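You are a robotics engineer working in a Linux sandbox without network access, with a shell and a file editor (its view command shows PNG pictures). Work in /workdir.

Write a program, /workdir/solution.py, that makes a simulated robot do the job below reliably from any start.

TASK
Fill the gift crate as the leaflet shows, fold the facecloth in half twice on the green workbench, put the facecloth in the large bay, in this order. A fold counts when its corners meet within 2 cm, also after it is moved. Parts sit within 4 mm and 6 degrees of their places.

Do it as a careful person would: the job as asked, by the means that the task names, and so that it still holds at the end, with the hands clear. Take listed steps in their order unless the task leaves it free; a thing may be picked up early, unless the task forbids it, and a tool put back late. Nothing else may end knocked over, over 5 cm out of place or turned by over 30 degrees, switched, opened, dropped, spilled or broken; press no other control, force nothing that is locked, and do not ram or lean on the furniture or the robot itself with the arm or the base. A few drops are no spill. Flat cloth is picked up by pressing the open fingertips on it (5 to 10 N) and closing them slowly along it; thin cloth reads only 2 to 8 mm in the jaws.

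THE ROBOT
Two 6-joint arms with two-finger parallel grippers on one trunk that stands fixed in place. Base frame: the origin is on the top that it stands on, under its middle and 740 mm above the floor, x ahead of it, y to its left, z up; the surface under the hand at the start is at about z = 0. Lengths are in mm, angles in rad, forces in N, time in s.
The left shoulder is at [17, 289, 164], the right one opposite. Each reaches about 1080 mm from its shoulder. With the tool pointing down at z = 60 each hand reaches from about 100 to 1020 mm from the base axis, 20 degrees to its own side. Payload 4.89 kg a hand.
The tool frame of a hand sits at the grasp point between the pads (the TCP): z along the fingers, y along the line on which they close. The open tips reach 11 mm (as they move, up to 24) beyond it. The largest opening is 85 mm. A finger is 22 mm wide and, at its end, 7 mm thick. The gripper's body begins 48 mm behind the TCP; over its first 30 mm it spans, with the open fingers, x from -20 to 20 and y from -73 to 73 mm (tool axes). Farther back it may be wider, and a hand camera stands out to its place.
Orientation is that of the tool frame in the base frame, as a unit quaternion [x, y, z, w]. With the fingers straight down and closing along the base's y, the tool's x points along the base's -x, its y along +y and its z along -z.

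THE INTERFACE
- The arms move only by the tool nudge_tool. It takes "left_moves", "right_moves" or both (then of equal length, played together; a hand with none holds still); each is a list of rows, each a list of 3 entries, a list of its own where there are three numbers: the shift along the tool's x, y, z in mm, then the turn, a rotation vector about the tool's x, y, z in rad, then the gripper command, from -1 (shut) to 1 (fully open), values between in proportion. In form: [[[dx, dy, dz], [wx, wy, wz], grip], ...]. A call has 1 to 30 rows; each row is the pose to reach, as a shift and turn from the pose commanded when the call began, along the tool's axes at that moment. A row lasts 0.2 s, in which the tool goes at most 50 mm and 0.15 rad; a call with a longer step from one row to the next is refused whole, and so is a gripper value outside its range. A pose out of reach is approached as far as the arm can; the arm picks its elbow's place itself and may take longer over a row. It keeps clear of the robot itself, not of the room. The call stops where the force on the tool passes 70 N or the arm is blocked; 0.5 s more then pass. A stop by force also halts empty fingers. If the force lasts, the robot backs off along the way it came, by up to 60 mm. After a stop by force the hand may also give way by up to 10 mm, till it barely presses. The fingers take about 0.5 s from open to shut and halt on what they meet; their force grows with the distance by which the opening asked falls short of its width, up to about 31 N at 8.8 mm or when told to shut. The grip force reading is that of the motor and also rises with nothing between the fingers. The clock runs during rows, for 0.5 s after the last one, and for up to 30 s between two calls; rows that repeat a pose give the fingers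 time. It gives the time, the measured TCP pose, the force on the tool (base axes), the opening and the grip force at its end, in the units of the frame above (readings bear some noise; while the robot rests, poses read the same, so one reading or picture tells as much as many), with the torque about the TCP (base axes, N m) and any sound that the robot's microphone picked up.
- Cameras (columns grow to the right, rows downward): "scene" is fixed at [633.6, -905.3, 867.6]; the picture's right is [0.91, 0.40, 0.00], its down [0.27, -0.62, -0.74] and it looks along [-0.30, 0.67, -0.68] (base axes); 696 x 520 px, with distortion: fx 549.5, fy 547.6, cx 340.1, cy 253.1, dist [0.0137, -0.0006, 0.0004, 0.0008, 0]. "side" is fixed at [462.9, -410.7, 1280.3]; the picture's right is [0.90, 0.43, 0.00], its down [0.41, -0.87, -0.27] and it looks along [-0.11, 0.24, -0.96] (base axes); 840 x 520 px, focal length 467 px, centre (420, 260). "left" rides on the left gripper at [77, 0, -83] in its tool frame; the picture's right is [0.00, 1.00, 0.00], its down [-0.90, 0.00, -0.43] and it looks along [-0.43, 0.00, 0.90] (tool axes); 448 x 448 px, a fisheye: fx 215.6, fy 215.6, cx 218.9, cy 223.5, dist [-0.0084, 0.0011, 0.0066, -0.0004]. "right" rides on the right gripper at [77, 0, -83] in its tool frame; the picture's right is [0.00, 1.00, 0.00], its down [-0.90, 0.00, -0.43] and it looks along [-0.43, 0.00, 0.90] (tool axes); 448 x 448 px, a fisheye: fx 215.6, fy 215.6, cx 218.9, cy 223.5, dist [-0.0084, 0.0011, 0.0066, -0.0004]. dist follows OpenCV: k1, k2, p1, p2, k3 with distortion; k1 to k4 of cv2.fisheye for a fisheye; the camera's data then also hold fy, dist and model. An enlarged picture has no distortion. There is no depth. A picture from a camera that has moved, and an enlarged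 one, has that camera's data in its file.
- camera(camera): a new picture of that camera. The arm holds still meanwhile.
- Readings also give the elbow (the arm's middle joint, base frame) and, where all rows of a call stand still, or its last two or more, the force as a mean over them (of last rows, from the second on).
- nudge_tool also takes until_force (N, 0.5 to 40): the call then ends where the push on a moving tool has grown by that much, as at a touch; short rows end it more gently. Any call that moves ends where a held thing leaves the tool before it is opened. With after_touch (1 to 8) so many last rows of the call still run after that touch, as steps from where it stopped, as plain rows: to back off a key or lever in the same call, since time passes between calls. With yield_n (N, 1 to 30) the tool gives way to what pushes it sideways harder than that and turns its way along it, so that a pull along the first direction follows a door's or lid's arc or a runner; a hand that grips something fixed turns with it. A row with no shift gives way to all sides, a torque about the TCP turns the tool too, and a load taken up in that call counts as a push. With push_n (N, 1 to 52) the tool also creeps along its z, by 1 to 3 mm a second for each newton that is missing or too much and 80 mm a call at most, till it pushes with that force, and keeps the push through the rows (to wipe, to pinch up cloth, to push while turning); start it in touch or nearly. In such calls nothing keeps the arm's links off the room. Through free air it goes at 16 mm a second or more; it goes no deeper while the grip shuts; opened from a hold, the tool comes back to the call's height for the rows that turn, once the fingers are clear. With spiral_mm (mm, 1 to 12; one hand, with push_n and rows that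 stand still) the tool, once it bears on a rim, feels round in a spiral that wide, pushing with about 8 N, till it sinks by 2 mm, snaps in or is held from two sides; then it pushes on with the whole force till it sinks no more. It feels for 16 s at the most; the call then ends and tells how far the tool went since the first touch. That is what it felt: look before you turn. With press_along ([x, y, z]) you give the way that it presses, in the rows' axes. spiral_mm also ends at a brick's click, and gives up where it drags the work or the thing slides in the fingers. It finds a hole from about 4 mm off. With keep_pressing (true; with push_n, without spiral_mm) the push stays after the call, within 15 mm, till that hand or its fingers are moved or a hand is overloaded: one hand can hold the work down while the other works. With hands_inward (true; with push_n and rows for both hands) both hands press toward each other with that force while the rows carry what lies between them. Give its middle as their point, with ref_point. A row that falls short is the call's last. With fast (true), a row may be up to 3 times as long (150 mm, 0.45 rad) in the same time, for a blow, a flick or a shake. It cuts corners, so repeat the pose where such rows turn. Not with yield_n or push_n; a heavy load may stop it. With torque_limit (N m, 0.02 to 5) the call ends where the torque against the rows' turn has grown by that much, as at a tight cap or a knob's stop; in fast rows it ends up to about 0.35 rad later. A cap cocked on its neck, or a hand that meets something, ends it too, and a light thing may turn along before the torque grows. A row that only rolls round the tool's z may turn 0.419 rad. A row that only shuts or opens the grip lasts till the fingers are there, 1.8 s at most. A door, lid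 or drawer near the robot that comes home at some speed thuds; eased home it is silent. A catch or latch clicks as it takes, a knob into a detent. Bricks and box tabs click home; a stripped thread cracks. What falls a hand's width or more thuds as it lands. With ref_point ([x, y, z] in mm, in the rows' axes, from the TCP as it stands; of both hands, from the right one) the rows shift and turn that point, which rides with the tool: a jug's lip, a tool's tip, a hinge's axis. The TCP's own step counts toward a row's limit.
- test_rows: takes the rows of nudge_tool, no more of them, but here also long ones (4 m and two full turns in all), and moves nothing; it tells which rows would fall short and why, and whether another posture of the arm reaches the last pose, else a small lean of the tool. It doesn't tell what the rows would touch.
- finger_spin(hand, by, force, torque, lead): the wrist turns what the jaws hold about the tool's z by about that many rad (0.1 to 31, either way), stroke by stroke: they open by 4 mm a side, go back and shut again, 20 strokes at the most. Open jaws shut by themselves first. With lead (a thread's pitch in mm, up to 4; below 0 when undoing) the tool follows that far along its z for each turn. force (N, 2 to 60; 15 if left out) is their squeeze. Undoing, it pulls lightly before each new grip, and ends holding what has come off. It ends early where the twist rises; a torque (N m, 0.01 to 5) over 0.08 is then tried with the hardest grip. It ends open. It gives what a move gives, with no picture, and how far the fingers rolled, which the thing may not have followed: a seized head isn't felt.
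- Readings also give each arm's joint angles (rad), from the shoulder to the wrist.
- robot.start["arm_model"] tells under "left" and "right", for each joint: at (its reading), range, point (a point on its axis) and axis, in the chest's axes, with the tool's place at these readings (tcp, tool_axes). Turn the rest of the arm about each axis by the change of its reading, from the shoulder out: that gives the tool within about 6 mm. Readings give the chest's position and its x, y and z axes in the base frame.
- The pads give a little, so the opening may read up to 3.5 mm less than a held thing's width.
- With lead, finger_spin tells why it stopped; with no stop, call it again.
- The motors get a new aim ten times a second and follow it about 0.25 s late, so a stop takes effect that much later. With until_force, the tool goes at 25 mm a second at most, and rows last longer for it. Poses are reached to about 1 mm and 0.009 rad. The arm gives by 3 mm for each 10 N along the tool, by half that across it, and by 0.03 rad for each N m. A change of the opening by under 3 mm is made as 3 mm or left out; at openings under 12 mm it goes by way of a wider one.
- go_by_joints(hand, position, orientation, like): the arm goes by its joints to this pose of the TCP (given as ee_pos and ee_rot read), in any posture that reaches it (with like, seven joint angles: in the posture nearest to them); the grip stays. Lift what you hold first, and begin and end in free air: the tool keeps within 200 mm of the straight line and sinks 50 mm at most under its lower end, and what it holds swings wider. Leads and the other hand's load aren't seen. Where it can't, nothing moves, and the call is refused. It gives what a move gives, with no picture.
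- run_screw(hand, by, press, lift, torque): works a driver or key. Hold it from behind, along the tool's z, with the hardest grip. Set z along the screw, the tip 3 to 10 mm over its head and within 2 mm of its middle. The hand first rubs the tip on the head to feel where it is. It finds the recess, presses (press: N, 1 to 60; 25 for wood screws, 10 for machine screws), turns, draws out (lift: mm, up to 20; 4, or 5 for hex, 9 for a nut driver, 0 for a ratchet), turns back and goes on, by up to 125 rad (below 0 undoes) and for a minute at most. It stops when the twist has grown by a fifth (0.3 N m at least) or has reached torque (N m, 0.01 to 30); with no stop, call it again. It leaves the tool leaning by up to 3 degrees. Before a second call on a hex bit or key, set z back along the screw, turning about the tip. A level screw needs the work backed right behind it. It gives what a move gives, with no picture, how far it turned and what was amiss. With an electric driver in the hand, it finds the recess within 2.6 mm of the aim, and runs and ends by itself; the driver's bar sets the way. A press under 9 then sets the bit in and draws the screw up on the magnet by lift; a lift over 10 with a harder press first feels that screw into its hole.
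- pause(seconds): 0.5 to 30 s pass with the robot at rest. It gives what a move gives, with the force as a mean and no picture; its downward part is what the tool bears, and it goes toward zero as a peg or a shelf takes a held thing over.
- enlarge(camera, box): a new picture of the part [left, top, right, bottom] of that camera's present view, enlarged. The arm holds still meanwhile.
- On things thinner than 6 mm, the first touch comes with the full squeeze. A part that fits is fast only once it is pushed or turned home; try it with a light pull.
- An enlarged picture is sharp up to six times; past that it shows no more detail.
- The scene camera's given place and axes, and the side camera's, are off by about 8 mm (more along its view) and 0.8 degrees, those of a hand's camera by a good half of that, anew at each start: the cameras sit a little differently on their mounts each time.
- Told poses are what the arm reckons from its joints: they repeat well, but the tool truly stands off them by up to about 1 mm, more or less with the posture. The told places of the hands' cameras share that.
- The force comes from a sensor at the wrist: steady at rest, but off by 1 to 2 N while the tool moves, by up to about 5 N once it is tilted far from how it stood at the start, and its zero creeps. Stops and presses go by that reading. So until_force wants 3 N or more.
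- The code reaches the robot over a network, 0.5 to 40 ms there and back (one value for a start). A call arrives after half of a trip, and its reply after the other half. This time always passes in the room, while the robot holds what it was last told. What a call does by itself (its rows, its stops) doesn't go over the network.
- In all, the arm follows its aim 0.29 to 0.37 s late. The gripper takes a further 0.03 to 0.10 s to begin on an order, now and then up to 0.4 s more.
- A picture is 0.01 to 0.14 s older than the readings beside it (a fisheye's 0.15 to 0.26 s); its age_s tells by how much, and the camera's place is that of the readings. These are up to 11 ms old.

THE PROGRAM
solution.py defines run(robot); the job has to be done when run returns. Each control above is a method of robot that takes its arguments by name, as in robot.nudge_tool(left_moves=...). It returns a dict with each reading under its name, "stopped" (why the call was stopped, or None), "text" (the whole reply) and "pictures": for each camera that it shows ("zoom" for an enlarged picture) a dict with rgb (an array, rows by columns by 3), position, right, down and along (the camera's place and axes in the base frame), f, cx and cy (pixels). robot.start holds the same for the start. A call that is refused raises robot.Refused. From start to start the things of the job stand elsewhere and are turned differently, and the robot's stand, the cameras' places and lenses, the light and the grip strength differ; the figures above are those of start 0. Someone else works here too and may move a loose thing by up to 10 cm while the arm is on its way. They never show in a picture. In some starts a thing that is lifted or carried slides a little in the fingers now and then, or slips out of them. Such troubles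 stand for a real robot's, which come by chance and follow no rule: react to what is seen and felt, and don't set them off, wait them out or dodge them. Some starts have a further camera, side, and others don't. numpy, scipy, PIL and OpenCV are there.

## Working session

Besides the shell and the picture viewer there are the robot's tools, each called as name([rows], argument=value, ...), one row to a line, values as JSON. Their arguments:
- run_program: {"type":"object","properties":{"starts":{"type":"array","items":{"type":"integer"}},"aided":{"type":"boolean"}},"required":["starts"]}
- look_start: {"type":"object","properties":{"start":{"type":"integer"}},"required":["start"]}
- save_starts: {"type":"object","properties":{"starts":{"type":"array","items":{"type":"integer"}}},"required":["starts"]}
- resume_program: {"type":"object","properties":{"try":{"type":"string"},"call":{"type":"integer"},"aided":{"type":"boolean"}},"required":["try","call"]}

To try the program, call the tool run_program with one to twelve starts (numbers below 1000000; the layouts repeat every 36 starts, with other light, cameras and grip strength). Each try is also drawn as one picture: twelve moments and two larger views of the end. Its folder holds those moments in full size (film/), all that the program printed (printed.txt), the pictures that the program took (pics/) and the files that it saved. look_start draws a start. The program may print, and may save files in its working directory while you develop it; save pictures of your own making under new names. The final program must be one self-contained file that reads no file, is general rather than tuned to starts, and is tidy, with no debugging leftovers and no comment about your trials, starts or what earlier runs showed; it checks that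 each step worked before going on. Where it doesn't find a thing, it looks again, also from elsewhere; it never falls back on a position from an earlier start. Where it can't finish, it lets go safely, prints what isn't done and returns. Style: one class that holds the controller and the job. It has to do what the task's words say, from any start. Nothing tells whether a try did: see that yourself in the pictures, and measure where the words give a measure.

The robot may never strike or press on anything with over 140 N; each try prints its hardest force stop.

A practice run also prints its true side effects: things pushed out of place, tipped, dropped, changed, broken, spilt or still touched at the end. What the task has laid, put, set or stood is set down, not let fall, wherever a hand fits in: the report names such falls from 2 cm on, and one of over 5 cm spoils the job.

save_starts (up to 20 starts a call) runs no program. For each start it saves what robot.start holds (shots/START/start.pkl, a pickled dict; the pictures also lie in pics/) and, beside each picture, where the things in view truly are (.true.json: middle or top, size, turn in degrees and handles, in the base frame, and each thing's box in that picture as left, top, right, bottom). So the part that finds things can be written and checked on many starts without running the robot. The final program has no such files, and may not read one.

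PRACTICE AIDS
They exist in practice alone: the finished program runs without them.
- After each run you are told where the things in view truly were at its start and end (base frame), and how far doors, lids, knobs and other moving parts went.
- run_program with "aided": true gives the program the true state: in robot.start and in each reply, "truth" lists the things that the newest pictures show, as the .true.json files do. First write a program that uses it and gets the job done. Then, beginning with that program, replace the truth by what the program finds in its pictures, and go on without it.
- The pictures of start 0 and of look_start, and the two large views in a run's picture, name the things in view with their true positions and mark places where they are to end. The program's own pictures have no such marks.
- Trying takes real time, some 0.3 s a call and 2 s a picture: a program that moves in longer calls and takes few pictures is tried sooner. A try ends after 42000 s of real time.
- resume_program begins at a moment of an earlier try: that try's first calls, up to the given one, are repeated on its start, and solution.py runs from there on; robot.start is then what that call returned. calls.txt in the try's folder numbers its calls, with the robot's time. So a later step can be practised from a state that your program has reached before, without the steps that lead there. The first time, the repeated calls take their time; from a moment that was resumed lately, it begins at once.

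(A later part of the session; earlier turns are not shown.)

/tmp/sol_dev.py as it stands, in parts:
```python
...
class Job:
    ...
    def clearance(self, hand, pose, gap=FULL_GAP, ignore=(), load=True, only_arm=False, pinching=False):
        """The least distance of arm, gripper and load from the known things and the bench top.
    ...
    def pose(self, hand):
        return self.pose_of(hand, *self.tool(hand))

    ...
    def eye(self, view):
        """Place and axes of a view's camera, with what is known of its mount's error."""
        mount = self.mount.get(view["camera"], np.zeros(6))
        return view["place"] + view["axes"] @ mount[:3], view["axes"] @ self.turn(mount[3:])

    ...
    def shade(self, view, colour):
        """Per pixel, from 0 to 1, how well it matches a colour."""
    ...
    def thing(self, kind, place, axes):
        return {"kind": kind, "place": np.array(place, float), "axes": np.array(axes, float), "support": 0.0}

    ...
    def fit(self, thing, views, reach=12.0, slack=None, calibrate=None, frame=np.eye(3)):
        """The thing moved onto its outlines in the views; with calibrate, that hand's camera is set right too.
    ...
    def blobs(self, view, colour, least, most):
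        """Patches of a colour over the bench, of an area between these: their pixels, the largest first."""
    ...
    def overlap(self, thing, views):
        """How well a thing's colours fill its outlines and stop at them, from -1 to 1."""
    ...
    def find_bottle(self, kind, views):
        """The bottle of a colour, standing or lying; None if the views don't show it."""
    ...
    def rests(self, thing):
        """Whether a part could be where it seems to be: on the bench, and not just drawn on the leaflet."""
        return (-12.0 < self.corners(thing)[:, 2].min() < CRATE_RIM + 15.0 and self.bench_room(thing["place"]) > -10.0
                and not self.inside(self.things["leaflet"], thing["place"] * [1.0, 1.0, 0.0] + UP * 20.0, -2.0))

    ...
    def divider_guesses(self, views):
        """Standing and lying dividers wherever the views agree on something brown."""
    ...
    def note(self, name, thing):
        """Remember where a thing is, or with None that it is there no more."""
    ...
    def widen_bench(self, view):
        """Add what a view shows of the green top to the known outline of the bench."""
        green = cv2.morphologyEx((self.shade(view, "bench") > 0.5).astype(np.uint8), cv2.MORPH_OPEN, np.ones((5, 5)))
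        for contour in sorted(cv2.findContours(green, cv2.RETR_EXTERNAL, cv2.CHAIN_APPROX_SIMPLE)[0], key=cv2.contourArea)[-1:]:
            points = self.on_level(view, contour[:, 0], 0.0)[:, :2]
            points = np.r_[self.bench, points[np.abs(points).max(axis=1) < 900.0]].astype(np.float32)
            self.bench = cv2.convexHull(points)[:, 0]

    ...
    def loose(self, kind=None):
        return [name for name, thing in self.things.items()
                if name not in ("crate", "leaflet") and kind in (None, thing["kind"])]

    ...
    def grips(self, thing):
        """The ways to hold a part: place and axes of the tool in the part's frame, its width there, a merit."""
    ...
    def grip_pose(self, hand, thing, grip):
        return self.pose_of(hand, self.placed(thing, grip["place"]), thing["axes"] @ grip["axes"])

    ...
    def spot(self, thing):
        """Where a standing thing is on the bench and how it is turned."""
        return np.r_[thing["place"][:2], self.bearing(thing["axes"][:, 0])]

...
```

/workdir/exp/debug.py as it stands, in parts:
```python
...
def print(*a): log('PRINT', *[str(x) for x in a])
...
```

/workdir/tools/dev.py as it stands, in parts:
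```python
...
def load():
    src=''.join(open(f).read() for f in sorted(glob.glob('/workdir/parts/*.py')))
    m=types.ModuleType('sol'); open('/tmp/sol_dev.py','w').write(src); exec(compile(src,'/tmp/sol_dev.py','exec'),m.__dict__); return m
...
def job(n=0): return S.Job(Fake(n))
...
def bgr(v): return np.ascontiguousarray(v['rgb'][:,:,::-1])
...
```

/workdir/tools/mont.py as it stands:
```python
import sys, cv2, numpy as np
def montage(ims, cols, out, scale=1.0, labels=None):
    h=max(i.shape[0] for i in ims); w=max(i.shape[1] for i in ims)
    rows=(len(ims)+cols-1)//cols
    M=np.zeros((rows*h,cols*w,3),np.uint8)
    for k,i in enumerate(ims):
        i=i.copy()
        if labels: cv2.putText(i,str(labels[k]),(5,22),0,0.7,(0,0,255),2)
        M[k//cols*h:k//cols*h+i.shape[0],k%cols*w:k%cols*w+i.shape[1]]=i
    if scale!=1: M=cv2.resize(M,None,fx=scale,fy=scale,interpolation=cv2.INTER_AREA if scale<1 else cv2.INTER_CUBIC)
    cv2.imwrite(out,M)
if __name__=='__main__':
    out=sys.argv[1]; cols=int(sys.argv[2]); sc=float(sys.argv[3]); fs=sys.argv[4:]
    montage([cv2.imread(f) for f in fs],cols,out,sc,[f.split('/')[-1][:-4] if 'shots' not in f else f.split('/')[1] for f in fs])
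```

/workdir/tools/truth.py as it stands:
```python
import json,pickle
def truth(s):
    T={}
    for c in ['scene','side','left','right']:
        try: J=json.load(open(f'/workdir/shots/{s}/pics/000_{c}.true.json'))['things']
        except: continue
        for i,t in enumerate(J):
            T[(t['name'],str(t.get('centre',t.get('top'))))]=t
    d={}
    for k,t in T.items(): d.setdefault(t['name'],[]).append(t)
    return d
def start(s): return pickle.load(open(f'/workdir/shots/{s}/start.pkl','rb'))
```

```bash
cd /workdir; grep -v "^ *note.*\(pink\|teal\|orange\|purple\|blue\|short\)" runs/054_start61/log.txt | sed -n 8,75p | cut -c1-210
```

```text
   note v7 leaflet leaflet@[180.8, -102.9, 0.0] z[0.0, 0.0, 1.0] yaw0.3 sup0.64 TRUE [189.0, -101.0, 133.0] yaw 90.0 tilt 0
> make_room call 16 t 26.4 [['right', [412.11, 56.1, 60.0, 0.0, 0.0, 0.0]], ['right', [529.11, -43.9, 190.0, 0.0, 0.0, 0.0]], ['right', [609.11, -293.9, 30.0, 0.0, 0.0, 0.0]], ['right', [569.11, -443.9, 30.0, 0
  > slide_leaflet call 16 t 26.4 [180.77, 17.11, 0.0] ['left']
     shut [136.2, -2.0, 262.7, -0.52, -0.45, -1.7] 3.2 [0.8, -1.6, 1.1]
    > measure_leaflet call 24 t 48.4 left
       note v8 leaflet leaflet@[179.5, 21.2, 0.0] z[0.0, 0.0, 1.0] yaw-1.1 sup0.65
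    = True
> calibrate call 27 t 56.9 right
   note v14 crate crate@[511.3, -43.7, -0.0] z[-0.0, -0.0, 1.0] yaw0.1 sup0.89 TRUE [511.0, -44.0, 20.0] yaw 90.0 tilt 0
> survey call 39 t 74.8
  > survey call 45 t 82.2
 note v24 leaflet leaflet@[179.5, 21.2, 0.0] z[0.0, 0.0, 1.0] yaw-1.1 sup0.65
> fill call 59 t 114.2 ['long', -72.0, 0.0, 1.57]
  > pick call 59 t 114.2 long
    > survey call 59 t 114.2
      > survey call 65 t 151.1
PRINT Trying again: the long divider was not found
  > pick call 79 t 178.8 long
    > survey call 79 t 178.8
      > survey call 85 t 217.2
         note v44 long 7 long@[534.9, -508.9, 18.0] z[0.0, -0.0, 1.0] yaw160.5 sup0.37 TRUE [553.0, -515.0, 18.0] yaw -19.0 tilt 0
     note v44 leaflet leaflet@[179.5, 21.2, 0.0] z[0.0, 0.0, 1.0] yaw-1.1 sup0.65
     note v45 long 7 long@[556.0, -516.3, 26.0] z[-0.0, 0.0, 1.0] yaw160.5 sup0.90 TRUE [553.0, -515.0, 18.0] yaw -19.0 tilt 0
     note v46 long 7 long@[553.2, -515.5, 18.0] z[0.0, 0.0, 1.0] yaw160.4 sup0.89 TRUE [553.0, -515.0, 18.0] yaw -19.0 tilt 0
    > take call 103 t 282.6 right long@[553.2, -515.5, 18.0] z[0.0, 0.0, 1.0] yaw160.4 sup0.89 .. [553.23, -515.49, 37.99, -0.0, 0.0, -0.34]
       shut [553.0, -515.8, 38.4, -0.01, -0.0, -0.34] 4.1 [-0.4, -0.9, 0.8]
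       shut [552.9, -515.8, 38.4, -0.01, -0.0, -0.34] 4.1 [0.0, -0.4, 0.7]
    = right
  > seat call 109 t 291.7 right ['long', -72.0, 0.0, 1.57] 1
     note v48 crate crate@[511.2, -44.0, 0.2] z[-0.001, 0.001, 1.0] yaw0.1 sup0.95 TRUE [511.0, -44.0, 20.0] yaw 90.0 tilt 0
     carried v50 long@[438.5, -42.0, 90.4] z[-0.003, -0.0, 1.0] yaw-90.1 sup0.44 moved [0.15, 2.22, 3.57] gap 4.1 TRUE [438.0, -44.0, 87.0] yaw 90.0 tilt 0
     note v52 crate crate@[511.3, -43.7, 0.2] z[-0.001, 0.0, 1.0] yaw0.1 sup0.84 TRUE [511.0, -44.0, 20.0] yaw 90.0 tilt 0
     carried v54 long@[438.4, -45.9, 58.0] z[0.01, -0.003, 1.0] yaw-90.1 sup0.49 moved [0.01, -1.59, -3.76] gap 4.1 TRUE [438.0, -46.0, 58.0] yaw 90.0 tilt 1
     note v56 crate crate@[511.4, -43.8, 0.6] z[-0.0, -0.001, 1.0] yaw0.0 sup0.88 TRUE [511.0, -44.0, 20.0] yaw 90.0 tilt 0
     carried v58 long@[439.0, -42.9, 65.0] z[-0.003, 0.001, 1.0] yaw-90.3 sup0.46 moved [0.4, 1.54, 3.07] gap 4.1 TRUE [438.0, -45.0, 62.0] yaw 90.0 tilt 0
     note v60 crate crate@[511.4, -43.6, 0.4] z[0.0, -0.002, 1.0] yaw0.1 sup0.87 TRUE [511.0, -44.0, 20.0] yaw 90.0 tilt 0
     carried v62 long@[438.8, -44.2, 63.5] z[0.002, -0.003, 1.0] yaw-90.2 sup0.45 moved [-0.42, 0.05, 0.32] gap 4.1 TRUE [438.0, -46.0, 61.0] yaw 90.0 tilt 0
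    > lower call 143 t 319.8 right ['long', -72.0, 0.0, 1.57] 1 [439.1, -46.0, 79.3, 0.01, 0.0, 1.57] [0.05, 0.06, 0.03]
       STOP 144  the force on the tool changed by as much as was a [439.4, -46.0, 76.3, -0.0, 0.0, 1.57] [0.3, 0.1, 0.3]
      > rub call 144 t 321.5 right 1.5 1.2 0.02 [439.4, -46.0, 76.3, -0.0, 0.0, 1.57] [0.02, 0.07, 0.01]
      > rub call 146 t 329.8 right 1.5 0.0 0.02 [439.2, -46.5, 68.6, 0.02, -0.0, 1.57] [0.18, 0.12, 0.16]
       STOP 149  the force on the tool changed by as much as was a [438.7, -46.7, 48.2, 0.01, -0.0, 1.57] [-0.3, -0.3, 0.0]
      = False
    > withdraw call 149 t 339.4 right ['long', -72.0, 0.0, 1.57] 1
       note v64 crate crate@[511.3, -45.3, 0.5] z[0.0, -0.002, 1.0] yaw-0.0 sup0.92 TRUE [510.0, -46.0, 20.0] yaw 90.0 tilt 0
       carried v66 long@[440.2, -81.9, 9.0] z[-0.004, -0.306, 0.952] yaw-90.6 sup0.31 moved [1.26, -37.69, -21.98] gap 4.1 TRUE [438.0, -46.0, 28.0] yaw 90.0 tilt 2
      > find_crate_again call 159 t 351.6 left
        > overview call 161 t 356.1
PRINT Trying again: no clear way for the left arm
CRATE failed Traceback (most recent call last):
  File "solution.py", line 2386, in fill_crate
    try: super().fill_crate(); log('CRATE done', s.now['time_s'])
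         ~~~~~~~~~~~~~~~~~~^^
  File "solution.py", line 2230, in fill_crate
    self.fill(step)
    ~~~~~~~~~^^^^^^
  File "solution.py", line 2336, in g
    r = f(s, *a, **k)
  File "solution.py", line 1400, in fill
    seating, way = self.bring(step, attempt % 3 == 2)
                   ~~~~~~~~~~^^^^^^^^^^^^^^^^^^^^^^^^
  File "solution.py", line 1384, in bring
    self.set_down(hand)
    ~~~~~~~~~~~~~^^^^^^
  File "solution.py", line 1177, in set_down
    pose, crate = self.pose(hand), self.things["crate"]["place"]
                                   ~~~~~~~~~~~^^^^^^^^^
KeyError: 'crate'
```

```bash
cd /workdir/tools; cat vv.py | cut -c1-200; for s in 61 20 27; do grep -n "survey call\|carried v\|note v.* long " ../runs/054_start$s/log.txt | head -12 | cut -c1-170; echo; done; python3 - <<'E'
from dev import *
for s in (61,20,27,17,13):
    V=sorted(glob.glob('/workdir/runs/054_start%d/v*.pkl'%s)); 
    print(s,[(i+1,v['camera'][0],v['tag'][-12:]) for i,v in enumerate(pickle.load(open(f,'rb')) for f in V[:18]) if 'survey' in v['tag']], pickle.load(open(V[15],'rb'))['gain'])
E
```

```text
from dev import *
# vv.py run ncols scale ids...   draws the views with the things known at that time
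run='/workdir/runs/'+sys.argv[1]; s=int(run.split('start')[1].split('_')[0]); j=job(s%36 if s>=40 else s); ims=[]
for i in sys.argv[4:]:
    v=pickle.load(open(run+'/v%03d.pkl'%int(i),'rb')); j.mount=v['mount']
    th=[t for n,t in v['things'].items()]
    h=v['held'][v['camera']]
    if h: th.append(dict(h,place=v['tool'][0]+v['tool'][1]@h['place'],axes=v['tool'][1]@h['axes']))
    im=draw(j,v,th) if not i.startswith('0') else bgr(v)
    cv2.putText(im,i+' '+v['camera']+' '+v['tag'].split('/')[-1],(3,16),0,.55,(0,0,255),2); ims.append(im)
montage(ims,int(sys.argv[2]),'/workdir/view/a.png',float(sys.argv[3])); print(ims[0].shape)
17:> survey call 39 t 74.8
27:  > survey call 45 t 82.2
40:    > survey call 59 t 114.2
50:      > survey call 65 t 151.1
62:    > survey call 79 t 178.8
71:      > survey call 85 t 217.2
79:         note v44 long 7 long@[534.9, -508.9, 18.0] z[0.0, -0.0, 1.0] yaw160.5 sup0.37 TRUE [553.0, -515.0, 18.0] yaw -19.0 tilt 0
83:     note v45 long 7 long@[556.0, -516.3, 26.0] z[-0.0, 0.0, 1.0] yaw160.5 sup0.90 TRUE [553.0, -515.0, 18.0] yaw -19.0 tilt 0
84:     note v46 long 7 long@[553.2, -515.5, 18.0] z[0.0, 0.0, 1.0] yaw160.4 sup0.89 TRUE [553.0, -515.0, 18.0] yaw -19.0 tilt 0
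91:     carried v50 long@[438.5, -42.0, 90.4] z[-0.003, -0.0, 1.0] yaw-90.1 sup0.44 moved [0.15, 2.22, 3.57] gap 4.1 TRUE [438.0, -44.0, 87.0] yaw 90.0 tilt 0
93:     carried v54 long@[438.4, -45.9, 58.0] z[0.01, -0.003, 1.0] yaw-90.1 sup0.49 moved [0.01, -1.59, -3.76] gap 4.1 TRUE [438.0, -46.0, 58.0] yaw 90.0 tilt 1
95:     carried v58 long@[439.0, -42.9, 65.0] z[-0.003, 0.001, 1.0] yaw-90.3 sup0.46 moved [0.4, 1.54, 3.07] gap 4.1 TRUE [438.0, -45.0, 62.0] yaw 90.0 tilt 0

17:> survey call 39 t 70.0
23:   note v17 long 5 long@[499.4, -229.7, 22.0] z[0.0, -0.0, 1.0] yaw-0.3 sup0.78 TRUE [500.0, -233.0, 26.0] yaw 180.0 tilt 0
32:     note v18 long 5 long@[501.2, -231.3, 26.0] z[-0.0, -0.0, 1.0] yaw-0.2 sup0.77 TRUE [500.0, -233.0, 26.0] yaw 180.0 tilt 0
33:     note v19 long 5 long@[499.4, -231.0, 18.0] z[0.0, -0.0, 1.0] yaw-0.3 sup0.73 TRUE [500.0, -233.0, 26.0] yaw 180.0 tilt 0
40:     carried v23 long@[434.8, -96.7, 57.8] z[0.003, -0.378, 0.926] yaw90.8 sup0.39 moved [0.31, -41.7, -26.38] gap 4.1 TRUE [435.0, -55.0, 92.0] yaw -89.0 tilt 0
46:     carried v27 long@[435.3, -115.6, 102.5] z[-0.013, 0.376, 0.927] yaw90.2 sup0.43 moved [0.01, -54.01, 32.51] gap 4.1 TRUE [435.0, -11.0, 89.0] yaw -89.0 tilt 19
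51:     carried v35 long@[433.8, -45.2, 76.1] z[-0.002, -0.267, 0.964] yaw91.3 sup0.34 moved [0.2, 9.3, -9.1] gap 4.1 TRUE [432.0, 48.0, 111.0] yaw -89.0 tilt 3
55:   note v39 long 165.4 long@[350.9, -438.6, 9.7] z[-0.176, 0.059, 0.983] yaw46.4 sup0.00 TRUE [419.0, -370.0, 26.0] yaw -135.0 tilt 0
58:    > survey call 102 t 167.7
64:       note v43 long 5 long@[417.6, -371.0, 30.8] z[0.109, -0.073, 0.991] yaw45.3 sup0.65 TRUE [419.0, -370.0, 26.0] yaw -135.0 tilt 0
68:      > survey call 108 t 178.1
74:         note v50 long 5 long@[418.1, -367.0, 18.0] z[0.0, -0.0, 1.0] yaw44.9 sup0.55 TRUE [419.0, -370.0, 26.0] yaw -135.0 tilt 0

17:> survey call 39 t 75.2
22:   note v16 long 5 long@[548.3, -179.8, 22.0] z[0.0, -0.0, 1.0] yaw179.8 sup0.78 TRUE [550.0, -183.0, 26.0] yaw 180.0 tilt 0
27:  > survey call 45 t 82.5
33:     note v23 long 5 long@[549.7, -181.0, 26.0] z[0.0, -0.0, 1.0] yaw-0.1 sup0.48 TRUE [550.0, -183.0, 26.0] yaw 180.0 tilt 0
40:     note v24 long 5 long@[546.6, -180.8, 18.0] z[0.0, 0.0, 1.0] yaw0.1 sup0.75 TRUE [550.0, -183.0, 26.0] yaw 180.0 tilt 0
41:     note v25 long 5 long@[550.0, -182.1, 26.0] z[-0.0, 0.0, 1.0] yaw0.1 sup0.63 TRUE [550.0, -183.0, 26.0] yaw 180.0 tilt 0
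48:     carried v29 long@[494.6, 23.3, 87.4] z[0.002, 0.006, 1.0] yaw79.0 sup0.60 moved [-0.01, 1.29, 2.65] gap 4.0 TRUE [495.0, 22.0, 84.0] yaw -101.0 tilt 0
50:     carried v33 long@[494.2, 21.1, 62.0] z[-0.001, 0.002, 1.0] yaw79.4 sup0.68 moved [-0.95, -0.67, -1.75] gap 4.0 TRUE [495.0, 21.0, 61.0] yaw -101.0 tilt 1
71:     carried v43 short@[452.5, -46.6, 93.7] z[0.004, -0.007, 1.0] yaw-11.7 sup0.67 moved [-3.97, 1.33, 6.05] gap 4.0 TRUE [454.0, -48.0, 93.0] yaw -12.0 tilt 1
73:     carried v47 short@[455.5, -45.4, 63.3] z[-0.006, 0.001, 1.0] yaw-11.1 sup0.75 moved [0.32, -0.02, 0.29] gap 4.0 TRUE [457.0, -46.0, 62.0] yaw -11.0 tilt 0
92:     carried v57 short@[461.7, 3.7, 89.6] z[-0.013, 0.002, 1.0] yaw-11.2 sup0.58 moved [-3.16, 1.1, 4.89] gap 4.0 TRUE [463.0, 3.0, 89.0] yaw -11.0 tilt 0
94:     carried v61 short@[464.8, 2.4, 63.9] z[0.004, 0.004, 1.0] yaw-11.4 sup0.64 moved [0.04, -0.05, 0.67] gap 4.0 TRUE [466.0, 1.0, 62.0] yaw -11.0 tilt 0

61 [(15, 'r', 'survey'), (16, 'r', 'survey'), (17, 'r', 'survey'), (18, 'r', 'urvey/survey')] {'left': array([1.03, 1.  , 0.94]), 'right': array([1.02, 1.  , 0.99])}
20 [(15, 'r', 'survey'), (16, 'r', 'survey'), (17, 'r', 'survey')] {'left': array([0.98, 1.  , 1.02]), 'right': array([0.98, 1.  , 1.05])}
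27 [(14, 'r', 'survey'), (15, 'r', 'survey'), (16, 'r', 'survey'), (17, 'r', 'urvey/survey'), (18, 'r', 'urvey/survey')] {'left': array([1.05, 1.  , 0.95]), 'right': array([1.02, 1.  , 0.95])}
17 [(15, 'r', 'survey'), (16, 'r', 'survey'), (17, 'r', 'survey'), (18, 'r', 'urvey/survey')] {'left': array([0.96, 1.  , 1.02]), 'right': array([1.03, 1.  , 0.95])}
13 [(13, 'r', 'survey'), (14, 'r', 'survey'), (15, 'r', 'survey')] {'left': array([0.99, 1.  , 1.03]), 'right': array([1.01, 1.  , 1.02])}
```

```bash
cd /workdir/tools; cat > vs.py <<'E'
from dev import *
# vs.py colour scale run:ids ...  picture beside its colour match
ims=[]
for a in sys.argv[3:]:
    r,ids=a.split(':'); s=int(r.split('start')[1]); j=job(s%36)
    for i in ids.split(','):
        v=pickle.load(open('/workdir/runs/%s/v%03d.pkl'%(r,int(i)),'rb')); j.gain=v['gain']; im=bgr(v); m=j.shade(v,sys.argv[1])
        cv2.putText(im,'s%d %s'%(s,i),(3,16),0,.55,(0,0,255),2); ims+=[im,np.repeat((m*255).astype(np.uint8)[...,None],3,2)]
montage(ims,4,'/workdir/view/a.png',float(sys.argv[2])); print(ims[0].shape)
E
rm -f ../view/a.png; python3 vs.py brown 0.62 054_start61:15,50 054_start20:22,23 054_start27:14,15
```

```text
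(448, 448, 3)
```

View /workdir/view/a.png

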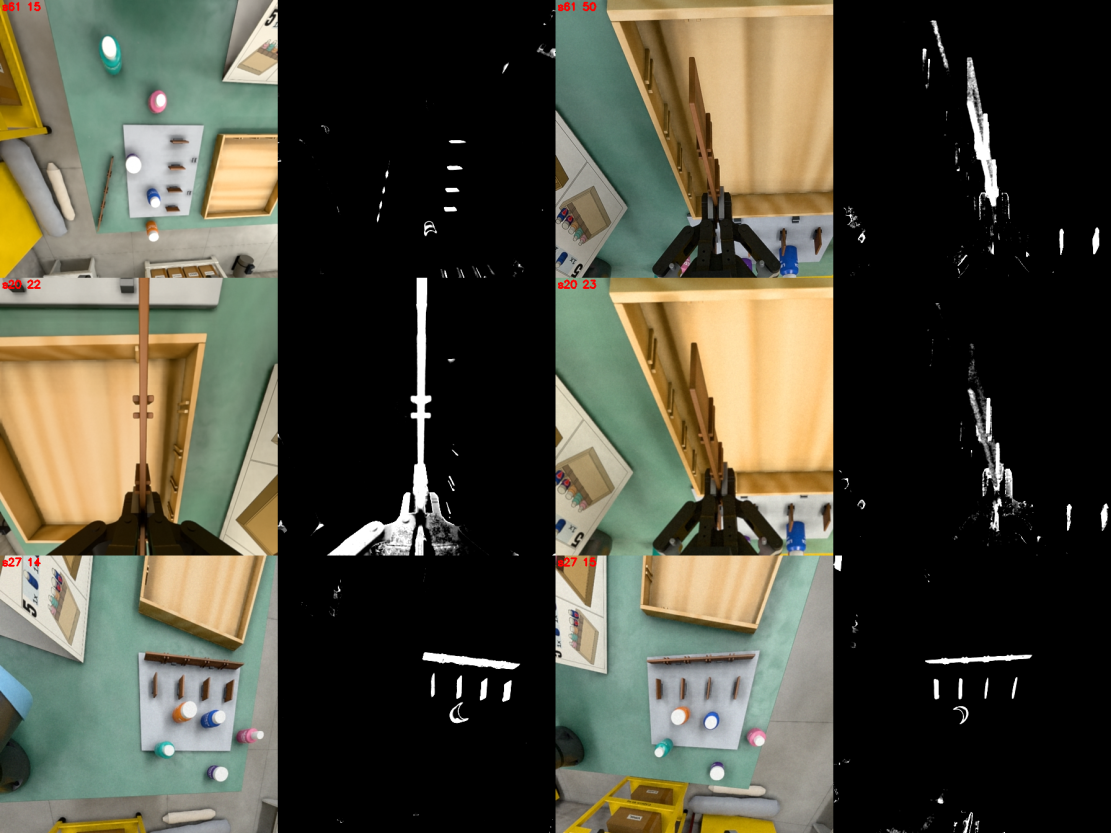

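```bash
cd /workdir/tools; cat > t_d2.py <<'E'
from dev import *
def ld(s,ids,run='054'):
    j=job(s%36); V=[pickle.load(open('/workdir/runs/%s_start%d/v%03d.pkl'%(run,s,i),'rb')) for i in ids]; v=V[-1]; j.gain=v['gain']; j.mount=v['mount']; j.seated=v['seated']; j.held=v['held']; j.now.update(v['now'])
    for n,t in v['things'].items(): j.note(n,t)
    for w in V: j.widen_bench(w)
    return j,V
if __name__=='__main__':
    j,V=ld(27,(14,15,16))
    for g in j.divider_guesses(V):
        f=j.fit(g,V,9.); print(g['kind'],g['place'],g['axes'][:,0],'ov %.2f'%j.overlap(g,V),'->',f['place'],'sup %.2f ov %.2f'%(f['support'],j.overlap(f,V)),j.rests(f))
    for s,ids in ((61,(49,50)),(20,(22,23)),(27,(28,29)),(13,(25,26))):
        j,V=ld(s,ids); c=j.things['crate']['place']
        print(s,[ (v['camera'],(j.eye(v)[0]-c).round(),v['tag'][-10:]) for v in V])
    j,V=ld(20,(23,)); v=V[0]; j.shade(v,'brown'); H=np.dstack(v['hsv'])
    for p in ((232,150),(240,190),(250,230),(258,260),(225,120),(300,380),(200,400)): print(p,H[p[1],p[0]])
    j,V=ld(20,(22,)); v=V[0]; j.shade(v,'brown'); H=np.dstack(v['hsv'])
    for p in ((232,100),(232,250),(200,420),(150,410),(260,400)): print(p,H[p[1],p[0]])
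E
python3 t_d2.py
```

```text
long [ 547.5  -181.25   22.  ] [1. 0. 0.] ov 0.88 -> [ 548.65 -180.36   24.63] sup 0.76 ov 0.92 True
short [ 447.5 -237.5   22. ] [0. 1. 0.] ov 0.91 -> [ 447.91 -237.87   21.38] sup 0.77 ov 0.95 True
short [ 515.59 -305.51   22.  ] [-1.    0.06  0.  ] ov 0.34 -> [ 511.88 -308.06   25.35] sup 0.35 ov 0.43 True
short [ 515.  -237.5   22. ] [0. 1. 0.] ov 0.84 -> [ 514.9  -238.21   22.21] sup 0.72 ov 0.82 True
short [ 560.6  -678.35   22.  ] [0.09 1.   0.  ] ov 0.31 -> [ 564.86 -678.64   22.13] sup 0.51 ov 0.36 False
short [ 581.25 -238.75   22.  ] [0. 1. 0.] ov 0.84 -> [ 581.81 -238.41   20.51] sup 0.73 ov 0.78 True
short [ 581.25 -671.25   22.  ] [0. 1. 0.] ov 0.11 -> [ 575.46 -665.81   21.55] sup 0.48 ov 0.13 False
short [ 603.58 -687.8    22.  ] [-0.08  1.    0.  ] ov 0.43 -> [ 606.18 -689.32   22.26] sup 0.45 ov 0.37 False
short [ 647.5  -238.75   22.  ] [0. 1. 0.] ov 0.87 -> [ 648.24 -238.23   23.32] sup 0.69 ov 0.93 True
long [ 547.5 -180.    22. ] [-1.  0.  0.] ov 0.92 -> [ 548.65 -180.37   24.63] sup 0.77 ov 0.92 True
short [ 447.5 -237.5   22. ] [0. 1. 0.] ov 0.91 -> [ 447.91 -237.87   21.38] sup 0.77 ov 0.95 True
short [ 515.   -236.25   22.  ] [0. 1. 0.] ov 0.85 -> [ 514.87 -238.21   22.24] sup 0.70 ov 0.82 True
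short [ 564.36 -682.32   22.  ] [0.09 1.   0.  ] ov 0.65 -> [ 564.87 -679.51   21.86] sup 0.53 ov 0.36 False
short [ 581.25 -237.5    22.  ] [0. 1. 0.] ov 0.84 -> [ 581.79 -238.42   20.71] sup 0.72 ov 0.79 True
short [ 647.5  -238.75   22.  ] [0. 1. 0.] ov 0.87 -> [ 648.23 -238.23   23.34] sup 0.67 ov 0.93 True
short [ 516.25 -303.75    7.  ] [-1.  0.  0.] ov 0.30 -> [ 517.38 -299.09   11.38] sup 0.24 ov 0.46 True
short [ 516.25 -303.75    7.  ] [-0. -1.  0.] ov 0.23 -> [ 517.73 -301.25    7.52] sup 0.25 ov 0.30 True
short [ 559.95 -681.66    7.  ] [0.11 0.99 0.  ] ov 0.10 -> [ 561.78 -673.79    6.28] sup 0.42 ov 0.14 False
short [ 559.95 -681.66    7.  ] [-0.99  0.11  0.  ] ov 0.09 -> [ 557.17 -676.84    6.56] sup 0.32 ov 0.11 False
61 [('right', array([-74., -79., 196.]), 'fill/seat'), ('left', array([-40., 285., 279.]), 'fill/seat')]
20 [('right', array([-71., -71., 182.]), 'fill/seat'), ('left', array([-34., 283., 274.]), 'fill/seat')]
27 [('right', array([-87., -61., 189.]), 'fill/seat'), ('left', array([105., 246., 264.]), 'fill/seat')]
13 [('left', array([105., 227., 267.]), 'fill/seat'), ('right', array([-79., -72., 159.]), 'fill/seat')]
(232, 150) [33.51  0.73  0.53]
(240, 190) [32.01  0.74  0.55]
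(250, 230) [31.81  0.99  0.23]
(258, 260) [32.4   0.74  0.54]
(225, 120) [34.68  0.89  0.37]
(300, 380) [40.54  0.67  0.1 ]
(200, 400) [49.53  0.67  0.11]
(232, 100) [24.94  0.55  0.68]
(232, 250) [24.72  0.51  0.68]
(200, 420) [38.69  0.92  0.14]
(150, 410) [36.17  0.77  0.13]
(260, 400) [39.86  0.88  0.11]
```

```bash
cd /workdir; grep -E "survey call|note v.* (short|pink|teal|orange|purple|blue) " runs/054_start27/log.txt | sed -n 1,22p | cut -c1-60 | awk '{printf "%s %s %s %s; ", $1,$2,$3,$4} END{print ""}'; echo; grep -E "survey call|note v.* purple |PRINT" runs/054_start17/log.txt | cut -c1-150 | tail -22; echo; grep -n -B14 -m1 "no room" runs/054_start21/log.txt | cut -c1-190;  grep -A12 "no room" runs/054_start21/log.txt | grep -E "note v.* short |take call|shut" | cut -c1-170 | tail -8
```

```text
> survey call 39; note v16 pink 0; note v16 teal 1; note v16 orange 2; note v16 blue 4; note v16 short 6; note v16 short 7; note v16 short 8; note v16 short 9; > survey call 45; note v23 pink 0; note v23 teal 1; note v23 orange 2; note v23 purple 3; note v23 blue 4; note v23 short 6; note v23 short 7; note v38 short 6; note v39 short 6; note v52 short 7; note v53 short 7; > survey call 168; 

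      > survey call 286 t 406.9
    > survey call 391 t 595.7
      > survey call 397 t 603.4
PRINT Trying again: the purple jar was not found
    > survey call 412 t 627.0
      > survey call 418 t 647.4
PRINT Trying again: the purple jar was not found
    > survey call 432 t 662.6
      > survey call 438 t 686.1
PRINT Trying again: the purple jar was not found
    > survey call 452 t 701.1
      > survey call 458 t 725.6
PRINT Trying again: the purple jar was not found
    > survey call 472 t 740.6
      > survey call 478 t 764.7
PRINT Trying again: the purple jar was not found
    > survey call 492 t 779.8
      > survey call 498 t 801.8
         note v214 purple 0 purple@[497.9, -459.3, 36.0] z[0.0, 0.0, 1.0] yaw-2.2 sup0.63 TRUE [500.0, -460.0, 36.0] yaw 180.0 tilt 0
     note v215 purple 0 purple@[499.3, -458.5, 32.0] z[0.0, -0.0, 1.0] yaw-2.2 sup0.90 TRUE [500.0, -460.0, 36.0] yaw 180.0 tilt 0
     note v216 purple 0 purple@[499.0, -458.9, 36.0] z[0.0, 0.0, 1.0] yaw-7.1 sup0.88 TRUE [500.0, -460.0, 36.0] yaw 180.0 tilt 0
PRINT The job is done.

154-    > lower call 244 t 344.1 right ['short', -97.0, 25.0, 0.0] 0 [398.3, -35.5, 87.9, -0.01, 0.07, 0.0] [0.01, 0.01, -0.03]
155-       STOP 245  the force on the tool changed by as much as was a [398.5, -35.5, 83.8, -0.01, 0.07, 0.0] [0.2, 0.3, -0.6]
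156-      > rub call 245 t 346.0 right 1.5 1.2 0.0 [398.5, -35.5, 83.8, -0.01, 0.07, 0.0] [-0.03, -0.07, -0.02]
157-       STOP 247  the force on the tool changed by as much as was a [398.5, -35.1, 82.3, -0.01, 0.07, 0.0] [0.2, 0.7, -0.4]
158-      > rub call 247 t 351.5 right 1.5 1.2 0.0 [398.5, -35.1, 82.3, -0.01, 0.07, 0.0] [-0.04, 0.0, 0.0]
159-       STOP 250  the force on the tool changed by as much as was a [398.4, -35.5, 49.9, -0.01, 0.07, 0.0] [0.2, 0.0, 0.1]
160-      = True
161-  > in_place call 252 t 364.2 right ['short', -97.0, 25.0, 0.0]
162-     note v92 crate crate@[494.9, -58.1, -1.7] z[0.01, 0.014, 1.0] yaw0.8 sup0.95 TRUE [494.0, -59.0, 20.0] yaw 91.0 tilt 0
163-    = True
164-   note v94 crate crate@[494.9, -58.1, -1.7] z[0.01, 0.014, 1.0] yaw0.8 sup0.95 TRUE [494.0, -59.0, 20.0] yaw 91.0 tilt 0
165-> fill call 256 t 364.2 ['short', -97.0, 75.0, 0.0]
166-  > pick call 256 t 364.2 short
167-     note v94 leaflet leaflet@[201.6, 3.2, -0.0] z[0.0, 0.0, 1.0] yaw6.8 sup0.59 TRUE [210.0, 6.0, 133.0] yaw 97.0 tilt 0
168:PRINT Trying again: there is no room to take the short divider
       note v112 short 5 short@[536.7, -436.1, 10.0] z[0.916, -0.402, 0.0] yaw66.3 sup0.82 TRUE [540.0, -436.0, 10.0] yaw -114.0 tilt 90
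       note v115 short 5 short@[535.6, -435.4, 6.0] z[0.915, -0.404, 0.0] yaw66.2 sup0.78 TRUE [540.0, -436.0, 10.0] yaw -114.0 tilt 90
       note v118 short 5 short@[536.2, -435.4, 10.0] z[0.909, -0.417, 0.0] yaw65.4 sup0.79 TRUE [540.0, -436.0, 10.0] yaw -114.0 tilt 90
       note v121 short 5 short@[536.6, -435.9, 10.0] z[0.908, -0.419, -0.0] yaw65.2 sup0.85 TRUE [540.0, -436.0, 10.0] yaw -114.0 tilt 90
       note v124 short 5 short@[540.0, -438.5, 10.0] z[0.914, -0.405, -0.0] yaw66.1 sup0.69 TRUE [540.0, -436.0, 10.0] yaw -114.0 tilt 90
     note v125 short 5 short@[541.5, -434.3, 6.0] z[0.913, -0.407, 0.0] yaw66.0 sup0.94 TRUE [540.0, -436.0, 10.0] yaw -114.0 tilt 90
     note v126 short 5 short@[541.8, -434.2, 10.0] z[0.916, -0.401, -0.0] yaw66.4 sup0.89 TRUE [540.0, -436.0, 10.0] yaw -114.0 tilt 90
    > take call 321 t 601.5 right short@[541.8, -434.2, 10.0] z[0.916, -0.401, -0.0] yaw66.4 sup0.89 .. [551.86, -438.61, 30.32, 0.0, 0.0, -0.41]
```

```bash
cd /workdir/tools; grep -E "note v.* (short|pink|teal|orange|purple|blue) " ../runs/054_start21/log.txt | sed -n 1,9p | cut -c1-140 | awk '{print $2,$3,$5,$6,$7}' | tr '\n' ';'; echo; grep -n "PRINT\|STOP.*left the" ../runs/054_start21/log.txt | head -4 | cut -c1-130; python3 - <<'E'
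from t_d2 import *
j,V=ld(21,(124,))
n=j.loose('short')[0]; T=j.things[n]
print({k:t['place'].round() for k,t in j.things.items()})
for g in j.grips(T):
    p=j.grip_pose('right',T,g)
    if np.linalg.norm(p[3:5])<.75: print(p.round(1),{m:round(j.clearance('right',p,g['width']+10,[k for k in j.obstacles if k!=m])) for m in j.loose() if m!=n and np.linalg.norm(j.things[m]['place']-T['place'])<130})
# purple in 17
for ids in ((165,166,167),(178,179,180),(204,205,206)):
  j,V=ld(17,ids); print([v['tag'][-12:] for v in V],[len(j.blobs(v,'purple',100,9000)) for v in V])
  t=j.fit(j.thing('purple',[500,-460,36],np.eye(3)),V,8.); print('  from truth',t['place'],t['support'],j.overlap(t,V), [round(j.fit(t,[v],2.,S.SLACK_FIXED)['support'],2) for v in V], j.find_bottle('purple',V) is not None)
for ids in ((14,15,16),(17,18,19),(20,21,22,23)):
  j,V=ld(27,ids); t=j.fit(j.thing('purple',[637,-453,28],np.eye(3)),V,8.); print('27 from truth',t['place'],t['support'],j.overlap(t,V), [round(j.fit(t,[v],2.,S.SLACK_FIXED)['support'],2) for v in V], [len(j.blobs(v,'purple',100,9000)) for v in V])
E
rm -f ../view/a.png; python3 vs.py purple 0.62 054_start17:15,16 054_start27:14,15
```

```text
v17 pink pink@[391.0, -511.6, 42.0];v17 teal teal@[305.3, -489.4, 48.0];v17 orange orange@[607.3, -379.4, 47.0];v17 purple purple@[530.3, -520.6, 28.0];v17 blue blue@[546.7, -360.1, 43.0];v17 short short@[463.7, -289.9, 21.4];v17 short short@[399.5, -290.8, 22.0];v17 short short@[528.9, -290.1, 22.0];v17 short short@[595.7, -290.7, 18.0];
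70:     STOP 117  the held thing left the tool; the commanded pose  [400.0, -290.9, 154.2, 0.0, 0.0, 1.56] [0.0, 0.3, -0.4]
71:PRINT Trying again: the right arm was stopped: stopped in row 4 (right hand): the held thing left the tool; the commanded pose 
102:PRINT Trying again: the fingers did not get the short divider
110:     STOP 175  the held thing left the tool; the commanded pose  [606.2, -290.2, 154.8, 0.0, 0.08, -1.57] [0.3, 0.1, -1.1]
(448, 448, 3)Traceback (most recent call last):
  File "<stdin>", line 3, in <module>
IndexError: list index out of range
```

View /workdir/view/a.png

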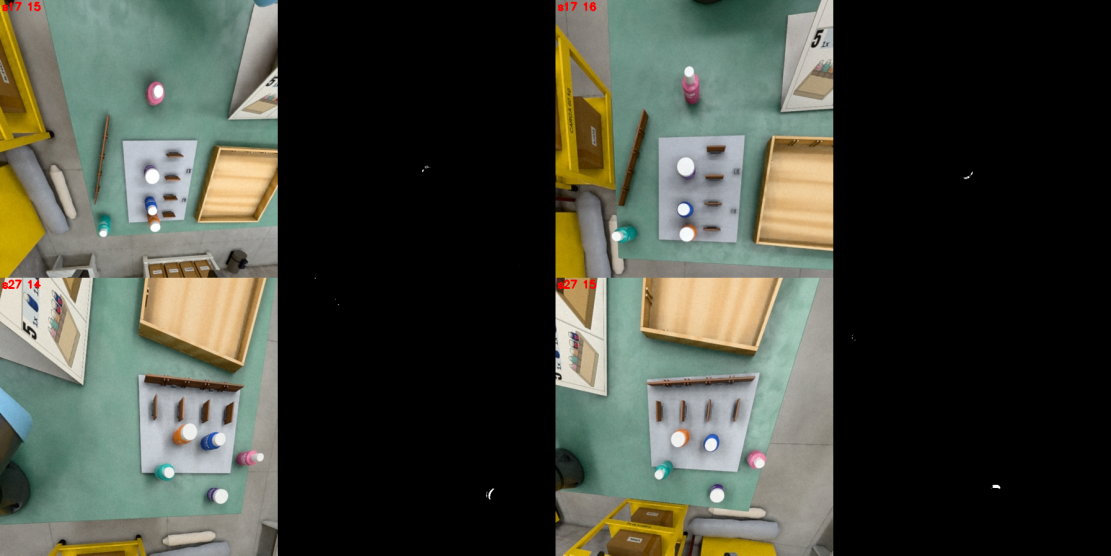

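```bash
cd /workdir/tools; for s in 2 20 24 13 14 17; do echo -n "$s: "; grep -A40 -m1 "STAGE away" ../runs/054_start$s/log.txt | grep -m2 "^CLOTH\|\"bay\"" | cut -c1-330 | sed 's/"own.*"data"/ /; s/"P".*//' | tr '\n' ' '; echo; done; cat cv.py | cut -c1-180
```

```text
2: CLOTH see v205 call 551 t 921.2 [[480,58,19],[486,51,13],[481,50,8],[485,57,30]] 0.26 39.0 REPORT {"kind": "bay", "v": 206, "call": 553, "t": 924.4,  : [[[480.6, 57.6, 0.0], [483.8, 56.0, 0.0], [482.3, 55.4, 0.0], [433.9, 16.4, 0.0]], 63.69973508579137],  
20: CLOTH see v166 call 479 t 1272.5 [[446,0,23],[458,20,8],[459,13,14],[451,12,20]] 0.26 42.0 CLOTH see v169 call 486 t 1286.1 [[446,0,23],[458,20,8],[459,13,14],[451,12,20]] 0.26 42.0 
24: CLOTH see v177 call 538 t 997.9 [[497,65,32],[500,72,19],[504,62,14],[504,65,8]] 0.27 40.0 CLOTH see v180 call 545 t 1011.5 [[497,65,32],[500,72,19],[504,62,14],[504,65,8]] 0.27 40.0 
13: CLOTH see v169 call 484 t 847.6 [[522,76,26],[528,86,8],[524,81,13],[534,95,20]] 0.26 38.0 REPORT {"kind": "bay", "v": 170, "call": 486, "t": 850.6,  : [[[520.4, 75.3, 0.0], [533.6, 92.9, 0.0], [532.7, 92.5, 0.0], [520.8, 75.4, 0.0]], 22.005206955383464],  
14: CLOTH see v191 call 602 t 1162.0 [[457,36,18],[459,25,13],[457,26,8],[457,34,29]] 0.26 41.0 REPORT {"kind": "bay", "v": 192, "call": 604, "t": 1165.1,  : [[[455.7, 36.1, 0.0], [458.9, 35.9, 0.0], [457.5, 34.7, 0.0], [457.1, 33.9, 0.0]], 3.1944335678736175],  
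17: CLOTH see v265 call 703 t 1347.5 [[516,-65,24],[520,-79,8],[518,-78,13],[521,-66,19]] 0.27 41.0 REPORT {"kind": "bay", "v": 266, "call": 705, "t": 1350.8,  : [[[515.8, -64.7, 0.0], [517.4, -65.1, 0.0], [516.9, -65.3, 0.0], [516.2, -66.3, 0.0]], 1.7677669529663689],  
from dev import *
# cv.py ncols scale run:id,id ...  views with the true cloth corners marked
ims=[]
for a in sys.argv[3:]:
    r,ids=a.split(':'); run='/workdir/runs/'+r; s=int(r.split('start')[1].split('_')[0]); j=job(s%36 if s>=40 else s)
    for i in ids.split(','):
        v=pickle.load(open(run+'/v%03d.pkl'%int(i),'rb')); j.mount=v['mount']; im=bgr(v).copy()
        T=v['truth']['things'] if isinstance(v['truth'],dict) else v['truth']
        for t in T:
            if 'facecloth' in t['name']:
                for k,p in enumerate(j.project(v,np.array(t['own_corners'],float))): cv2.circle(im,tuple(p.astype(int).tolist()),3,(255,0,0),-1); cv2.putText(im,str(k),tuple((p+5).
        cv2.putText(im,'%d v%s'%(s,i),(3,16),0,.55,(0,0,255),2); ims.append(im)
montage(ims,int(sys.argv[1]),'/workdir/view/a.png',float(sys.argv[2])); print(ims[0].shape)
```

```bash
cd /workdir/tools; rm -f ../view/a.png; python3 cv.py 3 0.8 054_start2:206 054_start20:167 054_start24:178 054_start20:166 054_start24:177 054_start13:170
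```

```text
(448, 448, 3)
```

View /workdir/view/a.png

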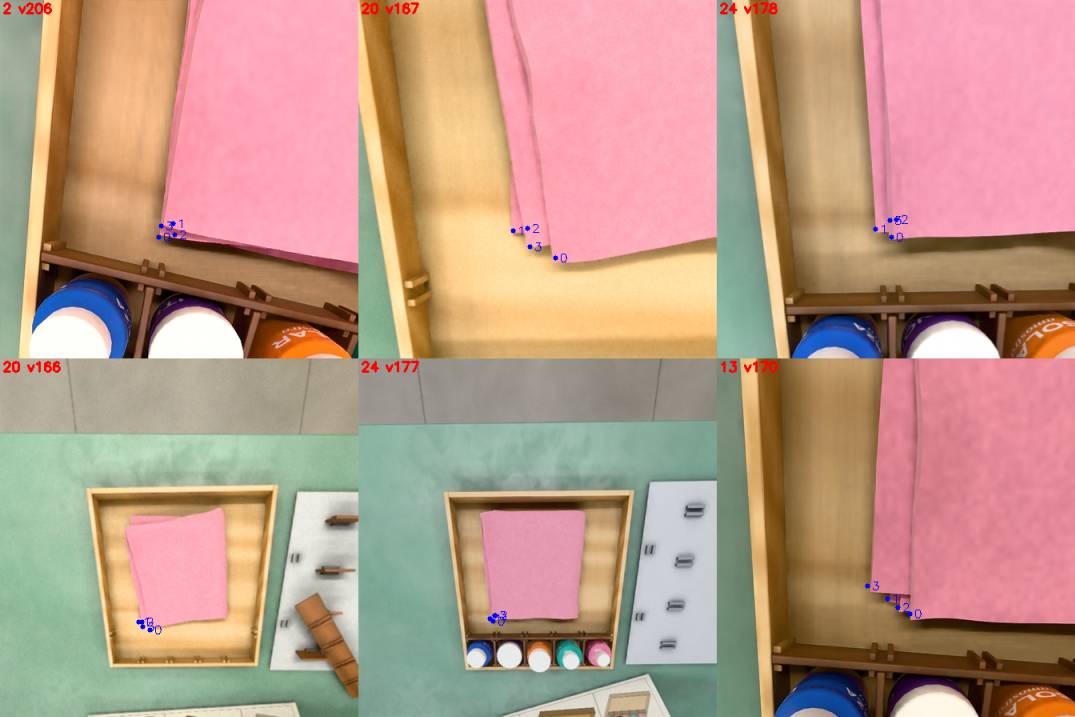

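```bash
cd /workdir/tools; grep -B6 -m1 "no clear way for the right" ../runs/054_start10/log.txt | cut -c1-200; grep -B3 -m1 "no clear way for the left" ../runs/054_start37/log.txt | cut -c1-200; grep -B3 "hands cannot take" ../runs/054_start2/log.txt ../runs/054_start14/log.txt | grep "RECT\|STAGE\|LANE" | cut -c20-200; grep -h LANE ../runs/054_start{2,14}/log.txt | cut -c1-60; python3 - <<'E'
from t_d2 import *
import re
f=sorted(glob.glob('/workdir/runs/054_start10/state*.pkl'))[-1]; st=pickle.load(open(f,'rb')); j=job(10); j.__dict__.update(st); print(f, j.pose('left'), j.pose('right'), j.spot(j.things['leaflet']))
print(open('/workdir/runs/054_start10/calls.txt').read()[-700:])
E
```

```text
 STOP 527  the force on the tool changed by as much as was a [466.7, 384.9, 31.7, 0.06, -0.07, 2.33] [0.0, -1.3, -0.5]
 STOP 528  the arm was blocked (upper arm on something outsi [345.5, 545.4, 35.8, 0.05, -0.06, -0.29] [-0.4, 0.6, 1.1] [466.1, 386.1, 53.8, 0.06, -0.08, 2.33] [0.2, -0.9, -0.6]
 shut [345.6, 545.0, 36.1, 0.05, -0.06, -0.29] 9.9 [-0.5, -0.3, 1.2] [466.6, 386.3, 56.6, 0.07, -0.08, 2.33] 0.0 [0.1, -1.3, -0.5]
  jaws 529 [345.6, 545.0, 36.1, 0.05, -0.06, -0.29] [-0.5, -0.3, 1.2] 9.9 [466.6, 386.3, 56.6, 0.07, -0.08, 2.33] [0.1, -1.3, -0.5] 0.0
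  lead 530 [343.8, 545.9, 113.6, 0.04, -0.07, -0.29] [-0.3, 0.1, -0.6] 9.6 [467.2, 382.0, 110.7, 0.15, 0.04, 2.34] [0.2, -0.8, -0.1] 0.0
PRINT Trying again: the fingers do not hold the facecloth
PRINT Trying again: no clear way for the right arm
> find_crate_again call 574 t 976.1 left
   note v206 crate crate@[560.2, 4.8, -0.0] z[-0.0, -0.001, 1.0] yaw2.6 sup0.89 TRUE [560.0, 6.0, 20.0] yaw 95.0 tilt 0
STAGE away 576
PRINT Trying again: no clear way for the left arm
log.txt-RECT [[325.0, 451.0], [332.0, 176.0], [581.0, 316.0], [435.0, 568.0]] [274.93, 286.52, 291.4, 160.66] 0.7 0.68
log.txt-STAGE fold1 585
/log.txt-STAGE Z1 478
/log.txt-STAGE peel 478
/log.txt-RECT [[344.0, 481.0], [288.0, 195.0], [550.0, 255.0], [501.0, 544.0]] [290.87, 268.09, 293.51, 169.62] 0.72 0.7
/log.txt-STAGE fold1 525
LANE [440.0, 186.57, 0.0] [[420.0, 216.57, -0.4], [420.0, 17
LANE [400.0, 171.35, -0.2] [[420.0, 266.35, -0.8], [400.0, 2
/workdir/runs/054_start10/state534.pkl [354.8  509.4  150.5    0.     0.    -0.29] [477.6  344.8  149.9    0.     0.01   2.34] [ 236.4  -128.92    0.  ]
.5 s enlarge
517 938.5 s nudge_tool
518 944.5 s nudge_tool
519 944.5 s test_rows
520 945.5 s nudge_tool
521 947.6 s nudge_tool
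522 950.0 s nudge_tool
523 955.4 s nudge_tool
524 957.0 s nudge_tool
525 958.4 s nudge_tool
526 960.2 s nudge_tool
527 961.6 s nudge_tool
528 963.0 s nudge_tool
529 968.0 s nudge_tool
530 971.1 s nudge_tool
531 971.1 s enlarge
532 975.5 s nudge_tool
533 981.8 s nudge_tool
534 982.8 s nudge_tool
535 982.8 s test_rows
536 984.0 s nudge_tool
537 986.1 s nudge_tool
538 989.2 s nudge_tool
539 990.8 s nudge_tool
540 993.0 s nudge_tool
541 994.4 s nudge_tool
542 996.0 s nudge_tool
543 997.4 s nudge_tool
544 998.8 s nudge_tool
545 1000.2 s nudge_tool
546 1006.0 s nudge_tool
```

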